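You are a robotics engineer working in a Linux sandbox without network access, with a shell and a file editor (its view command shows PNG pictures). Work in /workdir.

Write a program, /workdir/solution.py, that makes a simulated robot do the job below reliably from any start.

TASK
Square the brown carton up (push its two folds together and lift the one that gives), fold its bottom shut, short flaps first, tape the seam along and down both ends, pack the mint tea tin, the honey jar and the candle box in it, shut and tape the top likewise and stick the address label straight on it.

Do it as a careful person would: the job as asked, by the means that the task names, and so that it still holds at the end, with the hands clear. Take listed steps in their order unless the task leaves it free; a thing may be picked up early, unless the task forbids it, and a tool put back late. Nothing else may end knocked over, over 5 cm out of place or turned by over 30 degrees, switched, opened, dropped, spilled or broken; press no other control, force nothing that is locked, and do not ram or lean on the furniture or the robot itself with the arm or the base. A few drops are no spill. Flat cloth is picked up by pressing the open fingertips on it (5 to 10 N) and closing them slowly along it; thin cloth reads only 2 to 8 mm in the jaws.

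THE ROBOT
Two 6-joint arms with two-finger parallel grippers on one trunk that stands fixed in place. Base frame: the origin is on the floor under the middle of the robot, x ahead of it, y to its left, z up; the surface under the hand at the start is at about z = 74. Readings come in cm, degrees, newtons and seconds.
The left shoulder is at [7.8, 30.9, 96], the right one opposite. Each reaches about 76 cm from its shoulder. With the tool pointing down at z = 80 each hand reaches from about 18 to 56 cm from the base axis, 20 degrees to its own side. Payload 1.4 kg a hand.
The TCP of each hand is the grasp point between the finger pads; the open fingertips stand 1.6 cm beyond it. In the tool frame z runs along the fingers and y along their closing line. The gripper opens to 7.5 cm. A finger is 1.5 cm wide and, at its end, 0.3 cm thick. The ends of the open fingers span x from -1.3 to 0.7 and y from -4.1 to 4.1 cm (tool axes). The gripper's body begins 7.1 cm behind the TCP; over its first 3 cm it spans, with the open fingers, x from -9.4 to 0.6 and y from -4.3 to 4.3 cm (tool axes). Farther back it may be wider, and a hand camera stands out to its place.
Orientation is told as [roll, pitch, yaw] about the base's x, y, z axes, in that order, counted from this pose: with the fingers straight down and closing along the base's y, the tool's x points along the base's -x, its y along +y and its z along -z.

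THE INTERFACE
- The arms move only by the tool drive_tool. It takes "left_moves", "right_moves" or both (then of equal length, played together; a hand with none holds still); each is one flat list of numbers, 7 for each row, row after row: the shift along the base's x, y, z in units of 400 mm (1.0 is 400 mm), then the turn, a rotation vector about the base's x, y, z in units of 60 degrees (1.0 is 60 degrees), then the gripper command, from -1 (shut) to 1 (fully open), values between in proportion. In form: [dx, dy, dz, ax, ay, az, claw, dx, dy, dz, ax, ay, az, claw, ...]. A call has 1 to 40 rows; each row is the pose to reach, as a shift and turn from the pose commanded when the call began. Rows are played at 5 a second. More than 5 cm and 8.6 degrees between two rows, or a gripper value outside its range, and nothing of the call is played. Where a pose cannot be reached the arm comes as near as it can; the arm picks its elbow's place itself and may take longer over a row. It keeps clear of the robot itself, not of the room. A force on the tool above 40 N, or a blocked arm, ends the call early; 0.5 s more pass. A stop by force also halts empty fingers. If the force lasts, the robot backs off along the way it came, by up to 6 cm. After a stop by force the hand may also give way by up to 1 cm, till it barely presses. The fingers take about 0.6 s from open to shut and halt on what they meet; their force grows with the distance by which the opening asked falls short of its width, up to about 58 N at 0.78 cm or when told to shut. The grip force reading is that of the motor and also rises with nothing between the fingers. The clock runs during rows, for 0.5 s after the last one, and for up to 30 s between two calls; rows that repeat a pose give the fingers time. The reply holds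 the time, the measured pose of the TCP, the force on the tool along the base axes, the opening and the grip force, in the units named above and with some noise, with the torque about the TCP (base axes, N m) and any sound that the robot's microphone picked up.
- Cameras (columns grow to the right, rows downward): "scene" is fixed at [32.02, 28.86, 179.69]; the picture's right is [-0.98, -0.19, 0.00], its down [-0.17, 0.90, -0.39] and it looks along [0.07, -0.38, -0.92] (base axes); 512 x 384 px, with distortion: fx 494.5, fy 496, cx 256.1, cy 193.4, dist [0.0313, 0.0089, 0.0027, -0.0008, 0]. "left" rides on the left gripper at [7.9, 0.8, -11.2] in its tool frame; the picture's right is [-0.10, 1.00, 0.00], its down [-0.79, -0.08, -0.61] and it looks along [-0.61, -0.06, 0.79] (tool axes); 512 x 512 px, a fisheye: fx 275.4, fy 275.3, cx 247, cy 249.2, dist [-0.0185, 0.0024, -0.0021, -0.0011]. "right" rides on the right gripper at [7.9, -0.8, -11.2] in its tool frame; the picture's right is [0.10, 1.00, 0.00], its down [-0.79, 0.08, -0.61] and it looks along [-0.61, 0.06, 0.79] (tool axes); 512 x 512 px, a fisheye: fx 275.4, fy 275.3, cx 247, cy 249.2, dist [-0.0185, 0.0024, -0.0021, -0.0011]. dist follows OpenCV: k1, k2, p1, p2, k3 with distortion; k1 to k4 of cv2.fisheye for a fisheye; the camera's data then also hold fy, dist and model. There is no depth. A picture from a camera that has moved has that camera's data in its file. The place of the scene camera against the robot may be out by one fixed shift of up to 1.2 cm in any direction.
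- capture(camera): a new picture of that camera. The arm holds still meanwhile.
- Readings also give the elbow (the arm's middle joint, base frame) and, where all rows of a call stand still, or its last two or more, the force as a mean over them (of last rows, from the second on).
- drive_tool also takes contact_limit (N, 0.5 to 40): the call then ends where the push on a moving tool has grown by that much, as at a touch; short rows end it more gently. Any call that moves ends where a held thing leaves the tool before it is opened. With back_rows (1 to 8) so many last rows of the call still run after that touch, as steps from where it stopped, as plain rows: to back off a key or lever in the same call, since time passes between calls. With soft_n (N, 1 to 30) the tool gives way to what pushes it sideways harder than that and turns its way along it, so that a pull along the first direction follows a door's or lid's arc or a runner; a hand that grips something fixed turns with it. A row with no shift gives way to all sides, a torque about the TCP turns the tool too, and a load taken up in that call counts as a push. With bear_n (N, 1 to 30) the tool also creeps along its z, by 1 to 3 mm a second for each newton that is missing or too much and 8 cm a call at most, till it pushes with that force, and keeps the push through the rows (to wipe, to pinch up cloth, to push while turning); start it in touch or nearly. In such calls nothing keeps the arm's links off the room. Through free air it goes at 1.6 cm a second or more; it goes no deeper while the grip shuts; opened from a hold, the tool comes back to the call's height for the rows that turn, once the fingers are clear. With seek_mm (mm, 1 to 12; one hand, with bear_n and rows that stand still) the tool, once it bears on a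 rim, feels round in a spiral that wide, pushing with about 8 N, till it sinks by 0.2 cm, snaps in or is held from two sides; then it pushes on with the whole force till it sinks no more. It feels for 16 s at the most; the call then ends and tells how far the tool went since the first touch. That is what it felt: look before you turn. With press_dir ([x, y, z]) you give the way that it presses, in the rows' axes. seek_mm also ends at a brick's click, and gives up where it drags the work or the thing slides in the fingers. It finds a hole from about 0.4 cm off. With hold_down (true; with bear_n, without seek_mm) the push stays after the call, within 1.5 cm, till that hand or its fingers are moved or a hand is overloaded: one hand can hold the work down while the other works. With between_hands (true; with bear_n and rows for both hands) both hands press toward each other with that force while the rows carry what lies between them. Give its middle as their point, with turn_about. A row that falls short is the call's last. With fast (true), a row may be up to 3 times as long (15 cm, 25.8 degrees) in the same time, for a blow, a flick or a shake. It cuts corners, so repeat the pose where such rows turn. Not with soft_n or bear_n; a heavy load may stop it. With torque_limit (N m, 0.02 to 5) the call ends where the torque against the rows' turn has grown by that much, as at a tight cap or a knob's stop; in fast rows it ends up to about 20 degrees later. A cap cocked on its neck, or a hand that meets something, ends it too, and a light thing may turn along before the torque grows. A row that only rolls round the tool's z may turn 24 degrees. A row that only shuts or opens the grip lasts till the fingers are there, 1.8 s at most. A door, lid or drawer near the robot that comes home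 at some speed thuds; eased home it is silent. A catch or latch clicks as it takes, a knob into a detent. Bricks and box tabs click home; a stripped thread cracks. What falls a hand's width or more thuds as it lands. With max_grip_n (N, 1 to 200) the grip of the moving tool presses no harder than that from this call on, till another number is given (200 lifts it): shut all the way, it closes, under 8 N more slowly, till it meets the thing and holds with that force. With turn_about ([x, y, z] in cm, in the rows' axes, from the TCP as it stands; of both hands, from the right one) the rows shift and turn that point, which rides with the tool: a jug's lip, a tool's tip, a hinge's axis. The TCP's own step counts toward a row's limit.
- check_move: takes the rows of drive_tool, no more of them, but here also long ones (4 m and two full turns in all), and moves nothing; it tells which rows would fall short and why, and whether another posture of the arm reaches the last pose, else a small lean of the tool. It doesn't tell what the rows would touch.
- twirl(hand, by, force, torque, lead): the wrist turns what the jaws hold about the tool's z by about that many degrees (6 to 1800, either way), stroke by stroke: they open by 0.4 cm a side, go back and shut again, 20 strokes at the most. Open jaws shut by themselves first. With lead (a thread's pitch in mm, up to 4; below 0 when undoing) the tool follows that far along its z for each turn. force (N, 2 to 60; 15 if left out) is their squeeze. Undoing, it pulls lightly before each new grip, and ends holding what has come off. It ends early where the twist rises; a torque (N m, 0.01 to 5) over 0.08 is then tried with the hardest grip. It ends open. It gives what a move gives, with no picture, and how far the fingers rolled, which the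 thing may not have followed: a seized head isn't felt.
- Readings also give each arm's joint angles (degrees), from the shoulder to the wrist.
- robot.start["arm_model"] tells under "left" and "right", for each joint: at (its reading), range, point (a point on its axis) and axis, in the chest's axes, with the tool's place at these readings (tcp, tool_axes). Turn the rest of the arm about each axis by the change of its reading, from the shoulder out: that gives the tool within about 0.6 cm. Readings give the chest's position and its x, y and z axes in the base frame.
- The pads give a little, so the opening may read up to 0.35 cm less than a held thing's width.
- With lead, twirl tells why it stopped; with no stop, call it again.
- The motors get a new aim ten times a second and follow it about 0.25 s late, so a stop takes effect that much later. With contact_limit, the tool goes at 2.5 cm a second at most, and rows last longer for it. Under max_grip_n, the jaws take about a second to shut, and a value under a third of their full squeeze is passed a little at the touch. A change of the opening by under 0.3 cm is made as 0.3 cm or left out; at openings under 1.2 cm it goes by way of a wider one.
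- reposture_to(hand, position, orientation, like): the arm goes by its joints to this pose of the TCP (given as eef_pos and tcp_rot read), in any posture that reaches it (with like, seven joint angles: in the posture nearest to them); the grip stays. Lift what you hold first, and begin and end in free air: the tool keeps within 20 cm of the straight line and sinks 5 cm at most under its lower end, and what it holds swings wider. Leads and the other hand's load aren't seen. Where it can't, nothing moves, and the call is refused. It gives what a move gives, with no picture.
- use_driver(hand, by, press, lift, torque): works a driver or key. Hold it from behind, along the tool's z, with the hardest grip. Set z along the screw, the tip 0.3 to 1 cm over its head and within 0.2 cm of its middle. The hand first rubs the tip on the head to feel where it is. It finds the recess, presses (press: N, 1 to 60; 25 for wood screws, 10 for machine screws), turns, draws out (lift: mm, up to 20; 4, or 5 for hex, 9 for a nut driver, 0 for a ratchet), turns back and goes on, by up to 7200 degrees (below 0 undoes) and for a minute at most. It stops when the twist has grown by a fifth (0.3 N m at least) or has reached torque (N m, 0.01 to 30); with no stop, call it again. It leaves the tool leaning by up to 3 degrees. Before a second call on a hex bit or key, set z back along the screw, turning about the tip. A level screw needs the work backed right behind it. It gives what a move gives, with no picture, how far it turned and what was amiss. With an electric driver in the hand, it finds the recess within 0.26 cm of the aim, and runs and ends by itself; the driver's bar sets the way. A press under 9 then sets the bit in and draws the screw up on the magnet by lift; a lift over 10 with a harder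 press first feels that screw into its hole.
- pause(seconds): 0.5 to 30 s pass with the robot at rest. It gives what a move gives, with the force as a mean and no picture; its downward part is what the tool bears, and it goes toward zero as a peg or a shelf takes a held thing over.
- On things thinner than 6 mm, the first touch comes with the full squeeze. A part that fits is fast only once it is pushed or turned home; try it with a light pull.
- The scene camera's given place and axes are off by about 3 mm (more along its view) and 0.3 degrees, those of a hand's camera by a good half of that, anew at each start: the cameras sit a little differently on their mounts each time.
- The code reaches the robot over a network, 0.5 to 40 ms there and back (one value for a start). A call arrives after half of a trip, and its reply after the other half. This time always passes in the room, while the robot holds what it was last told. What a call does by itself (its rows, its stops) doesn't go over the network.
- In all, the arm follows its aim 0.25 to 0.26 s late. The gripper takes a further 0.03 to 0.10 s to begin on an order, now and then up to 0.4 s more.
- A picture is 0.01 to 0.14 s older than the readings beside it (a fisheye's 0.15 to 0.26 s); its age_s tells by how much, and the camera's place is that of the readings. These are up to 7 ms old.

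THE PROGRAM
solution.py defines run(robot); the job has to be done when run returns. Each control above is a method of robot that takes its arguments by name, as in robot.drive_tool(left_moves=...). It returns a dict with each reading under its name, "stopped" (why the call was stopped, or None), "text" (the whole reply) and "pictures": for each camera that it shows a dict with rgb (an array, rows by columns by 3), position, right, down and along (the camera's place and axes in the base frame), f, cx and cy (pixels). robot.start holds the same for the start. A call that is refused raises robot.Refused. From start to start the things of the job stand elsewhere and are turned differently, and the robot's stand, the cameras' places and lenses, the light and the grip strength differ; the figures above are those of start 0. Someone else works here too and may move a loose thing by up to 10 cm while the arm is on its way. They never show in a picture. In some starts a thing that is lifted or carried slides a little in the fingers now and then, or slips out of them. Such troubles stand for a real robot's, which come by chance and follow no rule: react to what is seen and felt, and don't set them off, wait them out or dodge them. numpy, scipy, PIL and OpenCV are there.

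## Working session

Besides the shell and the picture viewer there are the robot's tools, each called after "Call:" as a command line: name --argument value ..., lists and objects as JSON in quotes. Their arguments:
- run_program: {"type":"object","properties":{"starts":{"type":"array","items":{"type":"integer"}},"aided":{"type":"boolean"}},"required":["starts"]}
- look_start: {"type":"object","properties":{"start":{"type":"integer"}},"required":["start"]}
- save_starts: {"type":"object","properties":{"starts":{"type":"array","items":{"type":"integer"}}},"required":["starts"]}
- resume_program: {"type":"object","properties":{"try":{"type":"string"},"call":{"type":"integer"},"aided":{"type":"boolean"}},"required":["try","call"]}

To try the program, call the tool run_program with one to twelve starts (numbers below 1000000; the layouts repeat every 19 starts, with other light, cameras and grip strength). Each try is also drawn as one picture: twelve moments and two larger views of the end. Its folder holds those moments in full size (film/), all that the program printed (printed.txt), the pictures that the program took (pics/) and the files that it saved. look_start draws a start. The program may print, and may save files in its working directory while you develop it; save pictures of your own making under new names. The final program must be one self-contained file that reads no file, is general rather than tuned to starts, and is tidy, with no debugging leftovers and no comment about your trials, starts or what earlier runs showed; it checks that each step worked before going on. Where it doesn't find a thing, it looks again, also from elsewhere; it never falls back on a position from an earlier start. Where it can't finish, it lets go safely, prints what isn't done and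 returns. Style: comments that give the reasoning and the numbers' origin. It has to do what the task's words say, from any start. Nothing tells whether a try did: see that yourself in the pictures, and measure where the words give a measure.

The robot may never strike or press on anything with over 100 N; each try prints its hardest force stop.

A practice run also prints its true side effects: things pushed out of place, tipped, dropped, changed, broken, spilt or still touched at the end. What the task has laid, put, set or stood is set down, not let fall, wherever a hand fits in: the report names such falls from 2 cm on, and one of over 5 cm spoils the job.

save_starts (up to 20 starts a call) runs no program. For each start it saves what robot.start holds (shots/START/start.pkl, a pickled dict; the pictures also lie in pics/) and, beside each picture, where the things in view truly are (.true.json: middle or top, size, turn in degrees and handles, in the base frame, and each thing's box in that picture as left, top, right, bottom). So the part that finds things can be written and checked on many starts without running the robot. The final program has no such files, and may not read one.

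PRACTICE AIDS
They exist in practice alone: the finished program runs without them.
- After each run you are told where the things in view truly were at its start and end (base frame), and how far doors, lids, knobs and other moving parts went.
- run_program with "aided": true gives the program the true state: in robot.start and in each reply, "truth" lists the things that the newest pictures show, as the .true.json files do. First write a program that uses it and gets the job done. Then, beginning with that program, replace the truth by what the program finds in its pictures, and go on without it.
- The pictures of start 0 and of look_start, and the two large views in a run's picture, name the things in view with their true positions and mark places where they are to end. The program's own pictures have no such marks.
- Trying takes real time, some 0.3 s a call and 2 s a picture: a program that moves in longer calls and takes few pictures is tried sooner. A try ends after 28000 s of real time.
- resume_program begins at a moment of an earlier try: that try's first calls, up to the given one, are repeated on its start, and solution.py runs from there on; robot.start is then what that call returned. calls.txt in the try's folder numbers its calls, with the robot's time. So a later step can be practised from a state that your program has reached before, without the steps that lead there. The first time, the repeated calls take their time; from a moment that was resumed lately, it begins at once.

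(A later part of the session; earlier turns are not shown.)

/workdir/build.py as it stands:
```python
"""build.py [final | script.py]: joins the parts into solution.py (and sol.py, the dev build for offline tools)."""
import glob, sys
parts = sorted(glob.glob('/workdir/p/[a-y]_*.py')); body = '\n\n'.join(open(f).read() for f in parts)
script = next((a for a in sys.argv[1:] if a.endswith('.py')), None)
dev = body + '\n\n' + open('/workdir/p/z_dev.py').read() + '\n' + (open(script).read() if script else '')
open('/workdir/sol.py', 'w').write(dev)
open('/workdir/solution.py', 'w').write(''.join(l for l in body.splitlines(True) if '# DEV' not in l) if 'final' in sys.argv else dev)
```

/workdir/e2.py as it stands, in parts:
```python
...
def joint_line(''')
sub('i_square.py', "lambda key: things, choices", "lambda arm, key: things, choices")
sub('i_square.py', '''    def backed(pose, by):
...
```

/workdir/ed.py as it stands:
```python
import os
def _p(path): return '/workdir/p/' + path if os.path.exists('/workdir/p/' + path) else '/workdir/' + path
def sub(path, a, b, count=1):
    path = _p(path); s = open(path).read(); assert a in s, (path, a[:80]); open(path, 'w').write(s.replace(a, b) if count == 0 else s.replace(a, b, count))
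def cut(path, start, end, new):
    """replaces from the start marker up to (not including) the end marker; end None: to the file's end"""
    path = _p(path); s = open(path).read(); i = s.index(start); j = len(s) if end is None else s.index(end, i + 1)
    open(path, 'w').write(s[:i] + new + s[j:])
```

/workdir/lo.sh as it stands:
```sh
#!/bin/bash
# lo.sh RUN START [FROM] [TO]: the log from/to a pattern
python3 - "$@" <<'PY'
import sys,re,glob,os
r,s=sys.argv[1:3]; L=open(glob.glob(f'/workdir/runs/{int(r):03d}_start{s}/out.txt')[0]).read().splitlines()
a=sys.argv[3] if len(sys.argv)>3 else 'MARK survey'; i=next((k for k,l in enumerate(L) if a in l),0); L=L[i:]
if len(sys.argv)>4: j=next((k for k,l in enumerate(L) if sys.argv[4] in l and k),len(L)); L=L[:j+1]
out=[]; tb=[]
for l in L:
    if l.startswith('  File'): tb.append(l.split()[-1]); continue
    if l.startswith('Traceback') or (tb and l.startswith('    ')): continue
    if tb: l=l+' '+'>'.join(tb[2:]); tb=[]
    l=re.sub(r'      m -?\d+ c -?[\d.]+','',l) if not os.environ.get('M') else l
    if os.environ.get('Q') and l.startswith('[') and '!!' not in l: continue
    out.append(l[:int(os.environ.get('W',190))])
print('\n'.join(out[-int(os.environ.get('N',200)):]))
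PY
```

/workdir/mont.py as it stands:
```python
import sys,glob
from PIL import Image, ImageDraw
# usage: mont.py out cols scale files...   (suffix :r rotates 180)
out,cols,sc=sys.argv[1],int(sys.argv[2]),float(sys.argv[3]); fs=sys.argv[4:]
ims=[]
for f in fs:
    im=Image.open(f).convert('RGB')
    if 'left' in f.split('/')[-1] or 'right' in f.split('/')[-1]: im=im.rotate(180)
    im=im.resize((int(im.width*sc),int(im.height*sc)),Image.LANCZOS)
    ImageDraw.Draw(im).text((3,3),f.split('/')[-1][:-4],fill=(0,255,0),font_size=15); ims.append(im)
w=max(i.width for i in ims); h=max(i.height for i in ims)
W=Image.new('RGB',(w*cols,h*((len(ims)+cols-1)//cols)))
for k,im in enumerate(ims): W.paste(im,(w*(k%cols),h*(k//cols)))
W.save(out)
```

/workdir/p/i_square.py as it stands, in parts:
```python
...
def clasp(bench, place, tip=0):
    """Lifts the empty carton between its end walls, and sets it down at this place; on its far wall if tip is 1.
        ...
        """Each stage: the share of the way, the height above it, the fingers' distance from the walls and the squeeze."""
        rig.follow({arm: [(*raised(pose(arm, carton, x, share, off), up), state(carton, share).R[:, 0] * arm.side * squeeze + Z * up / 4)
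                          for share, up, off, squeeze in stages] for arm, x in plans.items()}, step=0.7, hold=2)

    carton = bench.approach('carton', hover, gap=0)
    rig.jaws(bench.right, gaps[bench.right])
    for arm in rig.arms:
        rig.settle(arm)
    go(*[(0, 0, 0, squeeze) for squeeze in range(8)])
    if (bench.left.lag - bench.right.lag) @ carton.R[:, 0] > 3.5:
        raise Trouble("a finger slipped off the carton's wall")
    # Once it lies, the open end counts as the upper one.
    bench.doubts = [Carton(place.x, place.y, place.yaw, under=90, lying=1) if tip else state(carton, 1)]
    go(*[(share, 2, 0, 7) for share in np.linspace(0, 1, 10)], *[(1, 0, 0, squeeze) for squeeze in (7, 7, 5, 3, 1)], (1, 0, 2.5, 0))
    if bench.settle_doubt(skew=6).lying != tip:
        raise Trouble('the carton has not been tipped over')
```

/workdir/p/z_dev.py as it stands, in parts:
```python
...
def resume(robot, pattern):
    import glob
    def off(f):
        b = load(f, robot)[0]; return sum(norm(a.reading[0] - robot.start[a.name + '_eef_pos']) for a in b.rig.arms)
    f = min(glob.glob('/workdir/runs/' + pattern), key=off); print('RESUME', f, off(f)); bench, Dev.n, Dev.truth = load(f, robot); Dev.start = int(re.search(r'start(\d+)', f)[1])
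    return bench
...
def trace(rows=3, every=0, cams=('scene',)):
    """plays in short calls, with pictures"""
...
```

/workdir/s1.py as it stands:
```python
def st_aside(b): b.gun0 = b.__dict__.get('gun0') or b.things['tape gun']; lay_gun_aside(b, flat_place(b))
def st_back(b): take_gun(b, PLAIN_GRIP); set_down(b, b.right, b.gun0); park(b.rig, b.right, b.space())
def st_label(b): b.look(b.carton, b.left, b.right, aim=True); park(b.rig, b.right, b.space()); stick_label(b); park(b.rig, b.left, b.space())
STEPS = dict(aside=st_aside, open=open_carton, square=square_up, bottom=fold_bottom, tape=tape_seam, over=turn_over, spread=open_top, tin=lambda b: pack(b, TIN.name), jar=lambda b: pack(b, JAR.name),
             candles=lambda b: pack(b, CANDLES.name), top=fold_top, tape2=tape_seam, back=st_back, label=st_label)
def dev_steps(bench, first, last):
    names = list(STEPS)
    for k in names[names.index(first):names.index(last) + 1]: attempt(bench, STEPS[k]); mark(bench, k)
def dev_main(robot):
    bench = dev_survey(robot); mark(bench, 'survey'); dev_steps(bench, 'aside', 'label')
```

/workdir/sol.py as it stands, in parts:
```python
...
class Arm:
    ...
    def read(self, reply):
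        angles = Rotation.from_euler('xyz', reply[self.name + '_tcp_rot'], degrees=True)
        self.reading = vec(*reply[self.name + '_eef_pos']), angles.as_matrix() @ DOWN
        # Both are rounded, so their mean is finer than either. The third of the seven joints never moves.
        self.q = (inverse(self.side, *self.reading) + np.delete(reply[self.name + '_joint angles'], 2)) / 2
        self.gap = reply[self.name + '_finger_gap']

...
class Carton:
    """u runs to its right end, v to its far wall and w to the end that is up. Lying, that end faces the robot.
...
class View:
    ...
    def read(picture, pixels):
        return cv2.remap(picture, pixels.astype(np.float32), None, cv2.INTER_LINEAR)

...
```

View /workdir/v/a.png

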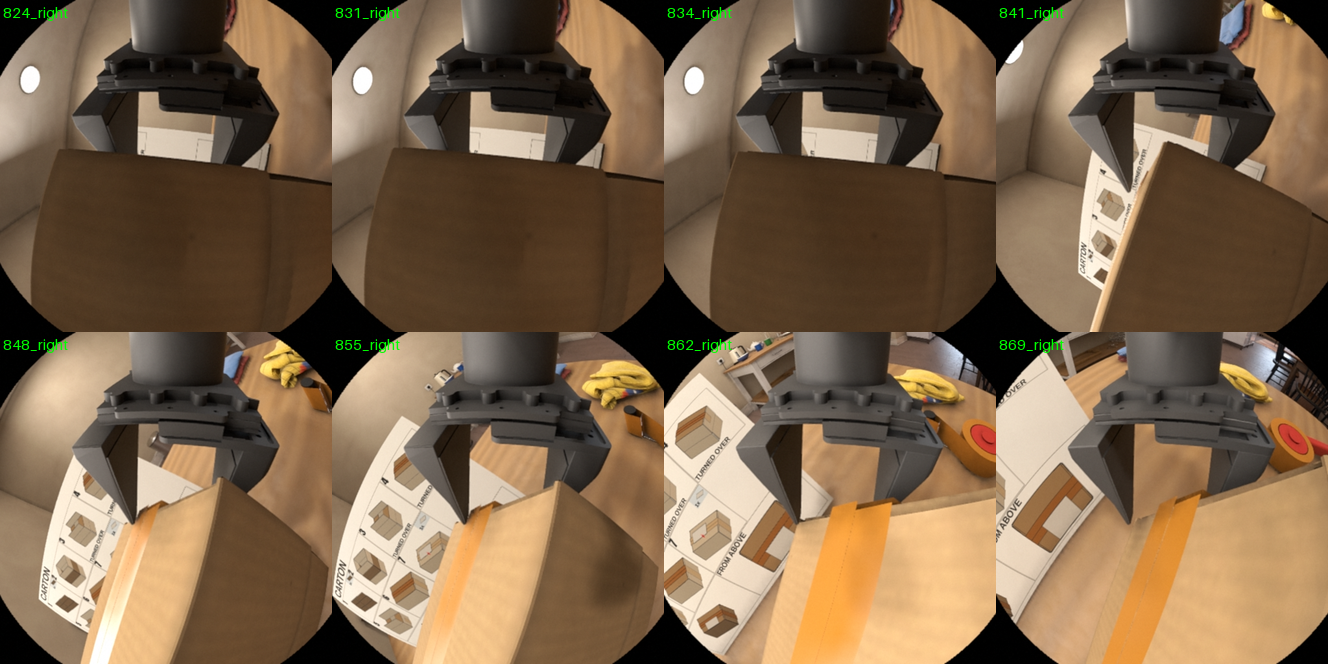

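```bash
cd /workdir && cat > e1.py <<'E'
from ed import *
sub('i_square.py',"for squeeze in range(8)])","for squeeze in range(0, 15, 2)])")
sub('i_square.py',"(share, 2, 0, 7) for share","(share, 2, 0, 14) for share")
sub('i_square.py',"(7, 7, 5, 3, 1)","(14, 14, 9, 5, 2)")
E
python3 e1.py; cat > x1.py <<'E'
exec(open('/workdir/s1.py').read())
def dev_main(robot):
    bench = resume(robot, '102_start2/state_tape.pkl')
    trace(3, 2, ('left',))
    clasp(bench, Carton(41, -20, -58), 1)
E
python3 build.py x1.py
```

```text
(no output)
```

Call:
resume_program --try "102_start2" --call 750 --aided true

```text
start 2: the program ran to its end; ended at 791 s after 81 calls; force stops 0; side effects: none; picture: runs/106_start2/film.png
truly, at the start (base frame, cm): brown carton middle [33.2, -12.8, 74.2], turned -94.0 degrees; mint tea tin middle [28.1, 5.7, 78.0], turned 95.0 degrees; brown carton inside top [29.0, -12.5, 81.8], turned -94.0 degrees; honey jar middle [27.5, 13.1, 77.8], turned 95.0 degrees; candle box middle [26.8, 20.5, 77.1], turned -175.0 degrees; address label middle [42.4, 10.8, 81.5], turned -73.0 degrees; brown carton left wall middle [33.5, -9.3, 74.8], turned to 2.0 degrees (shut 90.0, open 0.0); gift tray middle [27.5, 13.1, 74.7], turned 95.0 degrees; brown carton left bottom flap middle [25.3, -8.7, 74.8], turned to 0.0 degrees (shut 90.0, open 0.0); brown carton front bottom flap middle [24.6, -12.2, 74.2], turned to 0.0 degrees (shut 90.0, open 0.0); label feeder middle [44.9, 11.6, 77.7], turned -73.0 degrees; brown carton left top flap middle [41.7, -9.9, 74.8], turned to 0.0 degrees (shut 90.0, open 0.0); brown carton front top flap middle [41.8, -13.4, 74.2], turned to 0.0 degrees (shut 90.0, open 0.0); brown carton back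 wall middle [32.1, -27.8, 75.1], turned to 178.0 degrees (shut 90.0, open 0.0); brown carton back bottom flap middle [23.5, -27.1, 75.1], turned to 0.0 degrees (shut 90.0, open 0.0); brown carton back top flap middle [40.7, -28.4, 75.1], turned to 0.0 degrees (shut 90.0, open 0.0)
truly, at the end (base frame, cm): brown carton middle [46.3, -19.1, 89.5], turned -71.0 degrees; mint tea tin middle [28.1, 5.7, 78.0], turned 95.0 degrees; honey jar middle [27.5, 13.1, 77.8], turned 95.0 degrees; candle box middle [26.8, 20.5, 77.1], turned -175.0 degrees; address label middle [42.4, 10.8, 81.5], turned -73.0 degrees; brown carton front top flap middle [38.1, -21.8, 89.5], turned to 0.6 degrees (shut 90.0, open 0.0); brown carton left wall middle [42.8, -8.7, 81.8], turned to 87.8 degrees (shut 90.0, open 0.0); brown carton right top flap middle [42.1, -32.5, 81.9], turned to 1.4 degrees (shut 90.0, open 0.0); brown carton left top flap middle [35.0, -11.3, 81.8], turned to -1.2 degrees (shut 90.0, open 0.0); brown carton right wall middle [49.9, -30.0, 81.9], turned to 87.8 degrees (shut 90.0, open 0.0); brown carton front bottom flap middle [50.8, -17.6, 85.7], turned to 90.4 degrees (shut 90.0, open 0.0); label feeder middle [44.9, 11.6, 77.7], turned -73.0 degrees; brown carton back top flap middle [38.3, -22.3, 74.5], turned to 5.0 degrees (shut 90.0, open 0.0); brown carton back wall middle [46.5, -19.6, 74.2], turned to 92.2 degrees (shut 90.0, open 0.0); gift tray middle [27.5, 13.1, 74.7], turned 95.0 degrees; leaflet middle [64.6, -14.7, 87.3], turned -90.0 degrees
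truly, parts that move: brown carton left wall turns from 90 (shut) to 0 (open) degrees: 2 at the start, 2 to 88 on the way, 87.8 at the end; brown carton left bottom flap turns from 90 (shut) to 0 (open) degrees: 0 at the start, 0 to 95.8 on the way, 94.2 at the end; brown carton front bottom flap turns from 90 (shut) to 0 (open) degrees: 0 at the start, 0 to 90.4 on the way, 90.4 at the end; brown carton left top flap turns from 90 (shut) to 0 (open) degrees: 0 at the start, -1.2 to 0 on the way, -1.2 at the end; brown carton front top flap turns from 90 (shut) to 0 (open) degrees: 0 at the start, 0 to 0.6 on the way, 0.6 at the end; brown carton back wall turns from 90 (shut) to 0 (open) degrees: 178 at the start, 92 to 178 on the way, 92.2 at the end; brown carton back bottom flap turns from 90 (shut) to 0 (open) degrees: 0 at the start, 0 to 90.1 on the way, 90.1 at the end; brown carton back top flap turns from 90 (shut) to 0 (open) degrees: 0 at the start, 0 to 5.3 on the way, 5 at the end
wall 88 cpu 4
```

```bash
cd /workdir && W=220 ./lo.sh 106 2 "RESUME" | sed 's/[rl]b=9. //g' | head -50; cd runs/106_start2/pics;  python3 /workdir/mont.py /workdir/v/a.png 4 0.65 $(ls *left.png | tail -n +3 | head -8)
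```

```text
RESUME /workdir/runs/102_start2/state_tape.pkl 0.048284271247460146
  hand clasp the carton left [56.2 28.6 59.5  0.1] 0
  hand clasp the carton right [  87.7   75.  -144.4    0. ] 3
[752] r 27.9 -44.7 103.3 e -0.1 0.1 0.0 F 1 -1 -1 | th=88 36.0 -25.4 86.4 y-53 t90
[754] l 33.6 -9.6 85.4 e -0.1 -0.2 -0.2 F -1 3 1 | Bt=5 th=88 36.0 -25.4 86.4 y-53 t90
[756] r 50.6 -32.2 85.4 e -0.1 -0.1 -0.1 F -1 -1 1 | th=88 36.0 -25.4 86.4 y-53 t90
  LOOK carton 42.2 -20.9 -53.0 skew 88 moved 0.1 -0.0 0.1 score 0.48 err 0.2 0.2 0.0 -0.0
[761] r 50.5 -32.2 85.4 e -0.2 -0.1 -0.2 F -2 -1 2 | th=88 36.0 -25.4 86.4 y-53 t90
[763] l 33.6 -9.6 85.4 e -0.1 -0.2 -0.1 F -1 1 1 | th=88 36.0 -25.4 86.4 y-53 t90
[765] l 33.6 -9.6 85.4 e 0.0 -0.4 0.2 F -1 -0 1 | th=88 36.0 -25.4 86.4 y-53 t90
[767] l 33.6 -9.6 85.4 e 0.0 -0.2 0.1 F 0 -1 0 | th=88 36.0 -25.4 86.4 y-53 t90
[769] r 50.5 -32.2 85.4 e -0.2 0.1 -0.2 F -0 1 2 | th=88 36.0 -25.4 86.4 y-53 t90
[771] r 50.5 -32.2 85.4 e -0.2 0.1 -0.2 F 1 -2 -0 | th=88 36.0 -25.4 86.4 y-53 t90
[773] r 50.5 -32.2 85.4 e -0.2 0.1 -0.3 F 2 -0 -0 | th=88 36.0 -25.4 86.4 y-53 t90
[775] l 34.8 -11.1 85.4 e 0.0 0.5 0.2 F -2 4 3 | r 49.5 -30.7 85.4 e 0.5 -0.2 0.4 F 2 -1 -4 | th=88 36.0 -25.4 86.4 y-53 t90
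[778] l 35.2 -11.6 85.4 e -0.0 0.3 0.4 F -4 6 2 | r 49.2 -30.2 85.4 e 0.3 -0.0 0.3 F 3 -4 -4 | th=88 35.9 -25.1 86.4 y-53 t90
[780] l 35.2 -11.6 85.4 e 0.0 0.3 0.5 F -9 12 2 | r 49.2 -30.2 85.4 e 0.3 0.1 0.3 F 7 -8 -3 | th=88 36.0 -25.1 86.4 y-52 t90
[783] l 35.2 -11.6 85.4 e 0.0 0.2 0.5 F -9 13 1 | r 49.2 -30.2 85.4 e 0.3 0.3 0.9 F 8 -11 0 | th=88 36.0 -25.1 86.4 y-52 t90
[785] l 35.2 -11.6 85.4 e 0.0 0.2 0.5 F -10 12 1 | r 49.2 -30.2 85.4 e 0.3 0.3 0.9 F 9 -10 -0 | th=88 36.0 -25.1 86.4 y-52 t90
[788] l 35.2 -11.6 87.4 e 0.1 0.3 -0.0 F -9 11 -6 | r 49.2 -30.2 87.4 e 0.3 0.3 0.3 F 10 -10 -3 | th=88 36.2 -25.0 87.9 y-52 t90
[791] l 35.0 -11.6 88.6 e 0.6 0.5 0.7 F -6 7 -5 | r 48.8 -30.3 88.6 e 0.2 0.3 1.2 F 7 -9 -2 | th=88 36.2 -24.6 90.9 y-54 t98
[793] l 34.8 -11.5 89.4 e 0.9 0.9 0.5 F -5 7 -4 | r 48.5 -30.3 89.4 e -0.1 0.3 1.1 F 6 -10 -2 | th=88 36.7 -23.5 94.2 y-56 t120
[796] l 34.7 -11.4 89.8 e 0.6 0.9 -0.1 F -5 6 -5 | r 48.1 -30.4 89.8 e -0.3 0.4 1.0 F 7 -11 -2 | th=88 36.7 -22.9 94.9 y-57 t129
[798] l 34.5 -11.3 89.8 e 1.0 1.0 -0.2 F -3 5 -5 | r 47.8 -30.4 89.8 e -0.2 0.5 1.2 F 6 -11 -2 | th=88 37.0 -22.4 95.3 y-58 t132
[801] l 34.4 -11.2 89.3 e 1.1 1.0 -0.1 F -6 9 1 | r 47.4 -30.5 89.3 e -0.2 0.5 1.4 F 2 -9 1 | th=88 37.0 -22.2 95.0 y-58 t131
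[803] l 34.2 -11.1 88.5 e 0.7 1.1 -0.6 F -6 8 2 | r 47.1 -30.5 88.5 e -0.4 0.9 1.4 F 2 -9 1 | th=88 36.4 -22.0 93.7 y-57 t131
[806] l 34.1 -11.0 87.3 e 1.0 0.5 0.6 F -6 9 3 | r 46.8 -30.5 87.3 e 0.1 0.3 1.1 F 1 -8 -0 | th=88 38.0 -22.0 93.4 y-57 t134
[808] l 34.0 -10.8 85.7 e 1.4 0.4 0.8 F -6 9 2 | r 46.6 -30.4 85.7 e 0.7 0.7 2.6 F 1 -10 4 | rt=2 th=88 44.8 -18.2 89.5 y-60 t180
[811] l 34.0 -10.7 83.8 e 1.4 0.1 1.2 F -8 12 3 | r 46.3 -30.4 83.8 e 1.6 1.1 4.6 F 2 -12 12 | rt=2 Bt=5 th=88 44.8 -18.2 89.5 y-60 t180
[813] l 34.0 -10.7 81.8 e 1.2 -0.1 1.4 F -8 11 4 | r 46.3 -30.4 81.8 e 1.5 1.1 6.2 F 9 -16 25 | rt=2 Bt=5 th=88 44.8 -18.2 89.5 y-60 t180
[816] l 34.0 -10.7 81.8 e 0.9 -0.0 1.1 F -5 5 3 | r 46.3 -30.4 81.8 e 1.6 0.8 6.2 F 4 -9 22 | rt=2 Bt=5 th=88 44.8 -18.2 89.5 y-60 t180
[818] l 33.3 -9.6 81.8 e -0.0 0.4 -0.1 F 2 -3 -3 | r 47.0 -31.4 81.8 e 1.3 1.4 6.3 F -5 0 17 | rt=2 Bt=5 th=88 44.8 -18.2 89.5 y-60 t180
[821] l 32.7 -8.5 81.8 e -0.2 0.4 -0.2 F 2 -3 -4 | r 47.6 -32.5 81.8 e 0.6 2.3 6.3 F -4 2 16 | rt=2 Bt=5 th=88 44.8 -18.2 89.5 y-60 t180
[823] l 32.7 -8.5 81.8 e -0.2 0.4 -0.2 F 3 -4 -4 | r 47.6 -32.5 81.8 e 0.6 2.3 6.3 F -5 2 16 | rt=2 Bt=5 th=88 44.8 -18.2 89.5 y-60 t180
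[826] l 40.0 -3.8 97.4 e -0.1 0.1 -0.5 F -5 2 -1 | rt=2 Bt=5 th=88 44.8 -18.2 89.5 y-60 t180
[829] r 37.5 -32.5 98.1 e 0.2 -0.1 0.0 F 3 -2 1 | Bt=5 th=88 46.3 -19.1 89.5 y-71 t180
  LOOK carton 46.3 -19.2 -71.7 skew 93 moved 5.3 0.8 -13.7 score 0.42 (0.31) err 0.2 0.2 -0.0 -0.7
```

View /workdir/v/a.png

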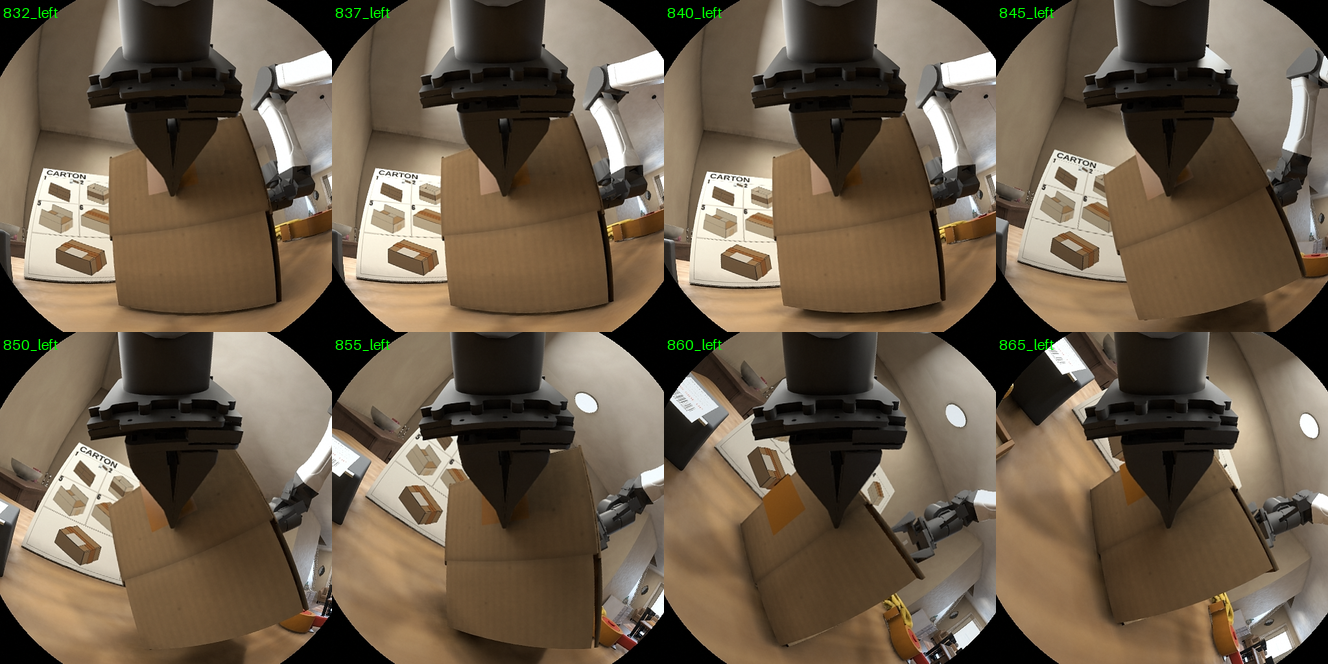

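```bash
cd /workdir && wc -l p/*.py && cat p/n_run.py && cat s1.py
```

```text
   222 p/a_base.py
   270 p/b_robot.py
   298 p/c_plan.py
    92 p/d_calib.py
   170 p/e_things.py
   155 p/f_see.py
   165 p/g_bench.py
   100 p/h_gun.py
   360 p/i_square.py
   145 p/j_flaps.py
   214 p/k_tape.py
    86 p/l_pack.py
    68 p/m_label.py
    71 p/n_run.py
   105 p/z_dev.py
  2521 total
# ---------------------------------------------------------------- the job

def bottom_place(bench):
    # There has to be room for the carton to be sheared both ways, and for a hand behind its far flap.
    room = [grid([-15, 15], [-5, 5], [3, 20]), grid([-11, -4, 4, 11], [19], [13])]
    return work_place(bench, Carton(0, 0, 0), (38, -21, -56), (1.5, 3, 3), balls(np.vstack(room), 2))


def packing_place(bench):
    # The left hand can reach straight down only near its shoulder. The flaps are spread, but must leave it a way to the goods.
    room = [rectangle(0, 0, 0, LENGTH, WIDTH, 4), rectangle(0, 0, 8, LENGTH + 6, WIDTH + 6, 4)]
    return bench.best_place(Carton(0, 0, 0, under=90), (37, -13, -56), (1.5, 2, 4), balls(np.vstack(room)[:, 0], 3),
                            lambda places: 2 * np.maximum(norm(places[:, :2] - ARM_BASES[1][0][:2]) - 54, 0) ** 2)


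def top_place(bench):
    room = rectangle(0, 0, 15, LENGTH + 8, WIDTH + 8, 4)[:, 0]
    return work_place(bench, Carton(0, 0, 0, under=90), (39, -16, -55), (1, 2, 2), balls(room, 4))


def square_up(bench):
    open_carton(bench)
    stand_up(bench, bottom_place(bench))
    set_square(bench)


def fold_short_bottom_flaps(bench):
    """They are bent far into the carton, so that they stay level and the long ones can pass over them."""
    bend_until(bench, SHORT, 156, 3.5, lambda angles: angles >= 87)
    return carry(bench, bottom_place(bench), [bench.left])


def fold_bottom(bench):
    if bench.carton.lying:
        square_up(bench)
    fold_shut(bench, fold_short_bottom_flaps)


def turn_over(bench):
    if not bench.carton.under:
        room = balls(rectangle(0, -FLAP / 2, 0, LENGTH, HEIGHT + FLAP, 4)[:, 0], 3)
        clasp(bench, bench.best_place(bench.carton, (41, -20, -62), (2, 2, 3), room), tip=1)
    stand_up(bench, packing_place(bench))


def open_top(bench):
    spread_flaps(bench)
    park(bench.rig, bench.right, bench.space())


def fold_top(bench):
    for good in GOODS:
        bench.things.pop(good.name, None)
    if max(bench.carton.near, bench.carton.far) < 25:
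        slide(bench, top_place(bench))
    fold_shut(bench, fold_short_top_flaps)


def attempt(bench, step):
    """Runs a step. Each step starts from what it sees, so after a failure it can be run again."""
    for bench.failures in range(4):
        try:
            if bench.failures:
                withdraw(bench)
            if bench.doubts:
                bench.settle_doubt(skew=8)
            return step(bench)
        except Trouble as trouble:
            print('  !! RETRY', trouble, [f.name for f in traceback.extract_tb(trouble.__traceback__)][1:])  # DEV
            last = trouble
    raise last
def st_aside(b): b.gun0 = b.__dict__.get('gun0') or b.things['tape gun']; lay_gun_aside(b, flat_place(b))
def st_back(b): take_gun(b, PLAIN_GRIP); set_down(b, b.right, b.gun0); park(b.rig, b.right, b.space())
def st_label(b): b.look(b.carton, b.left, b.right, aim=True); park(b.rig, b.right, b.space()); stick_label(b); park(b.rig, b.left, b.space())
STEPS = dict(aside=st_aside, open=open_carton, square=square_up, bottom=fold_bottom, tape=tape_seam, over=turn_over, spread=open_top, tin=lambda b: pack(b, TIN.name), jar=lambda b: pack(b, JAR.name),
             candles=lambda b: pack(b, CANDLES.name), top=fold_top, tape2=tape_seam, back=st_back, label=st_label)
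def dev_steps(bench, first, last):
    names = list(STEPS)
    for k in names[names.index(first):names.index(last) + 1]: attempt(bench, STEPS[k]); mark(bench, k)
def dev_main(robot):
    bench = dev_survey(robot); mark(bench, 'survey'); dev_steps(bench, 'aside', 'label')
```

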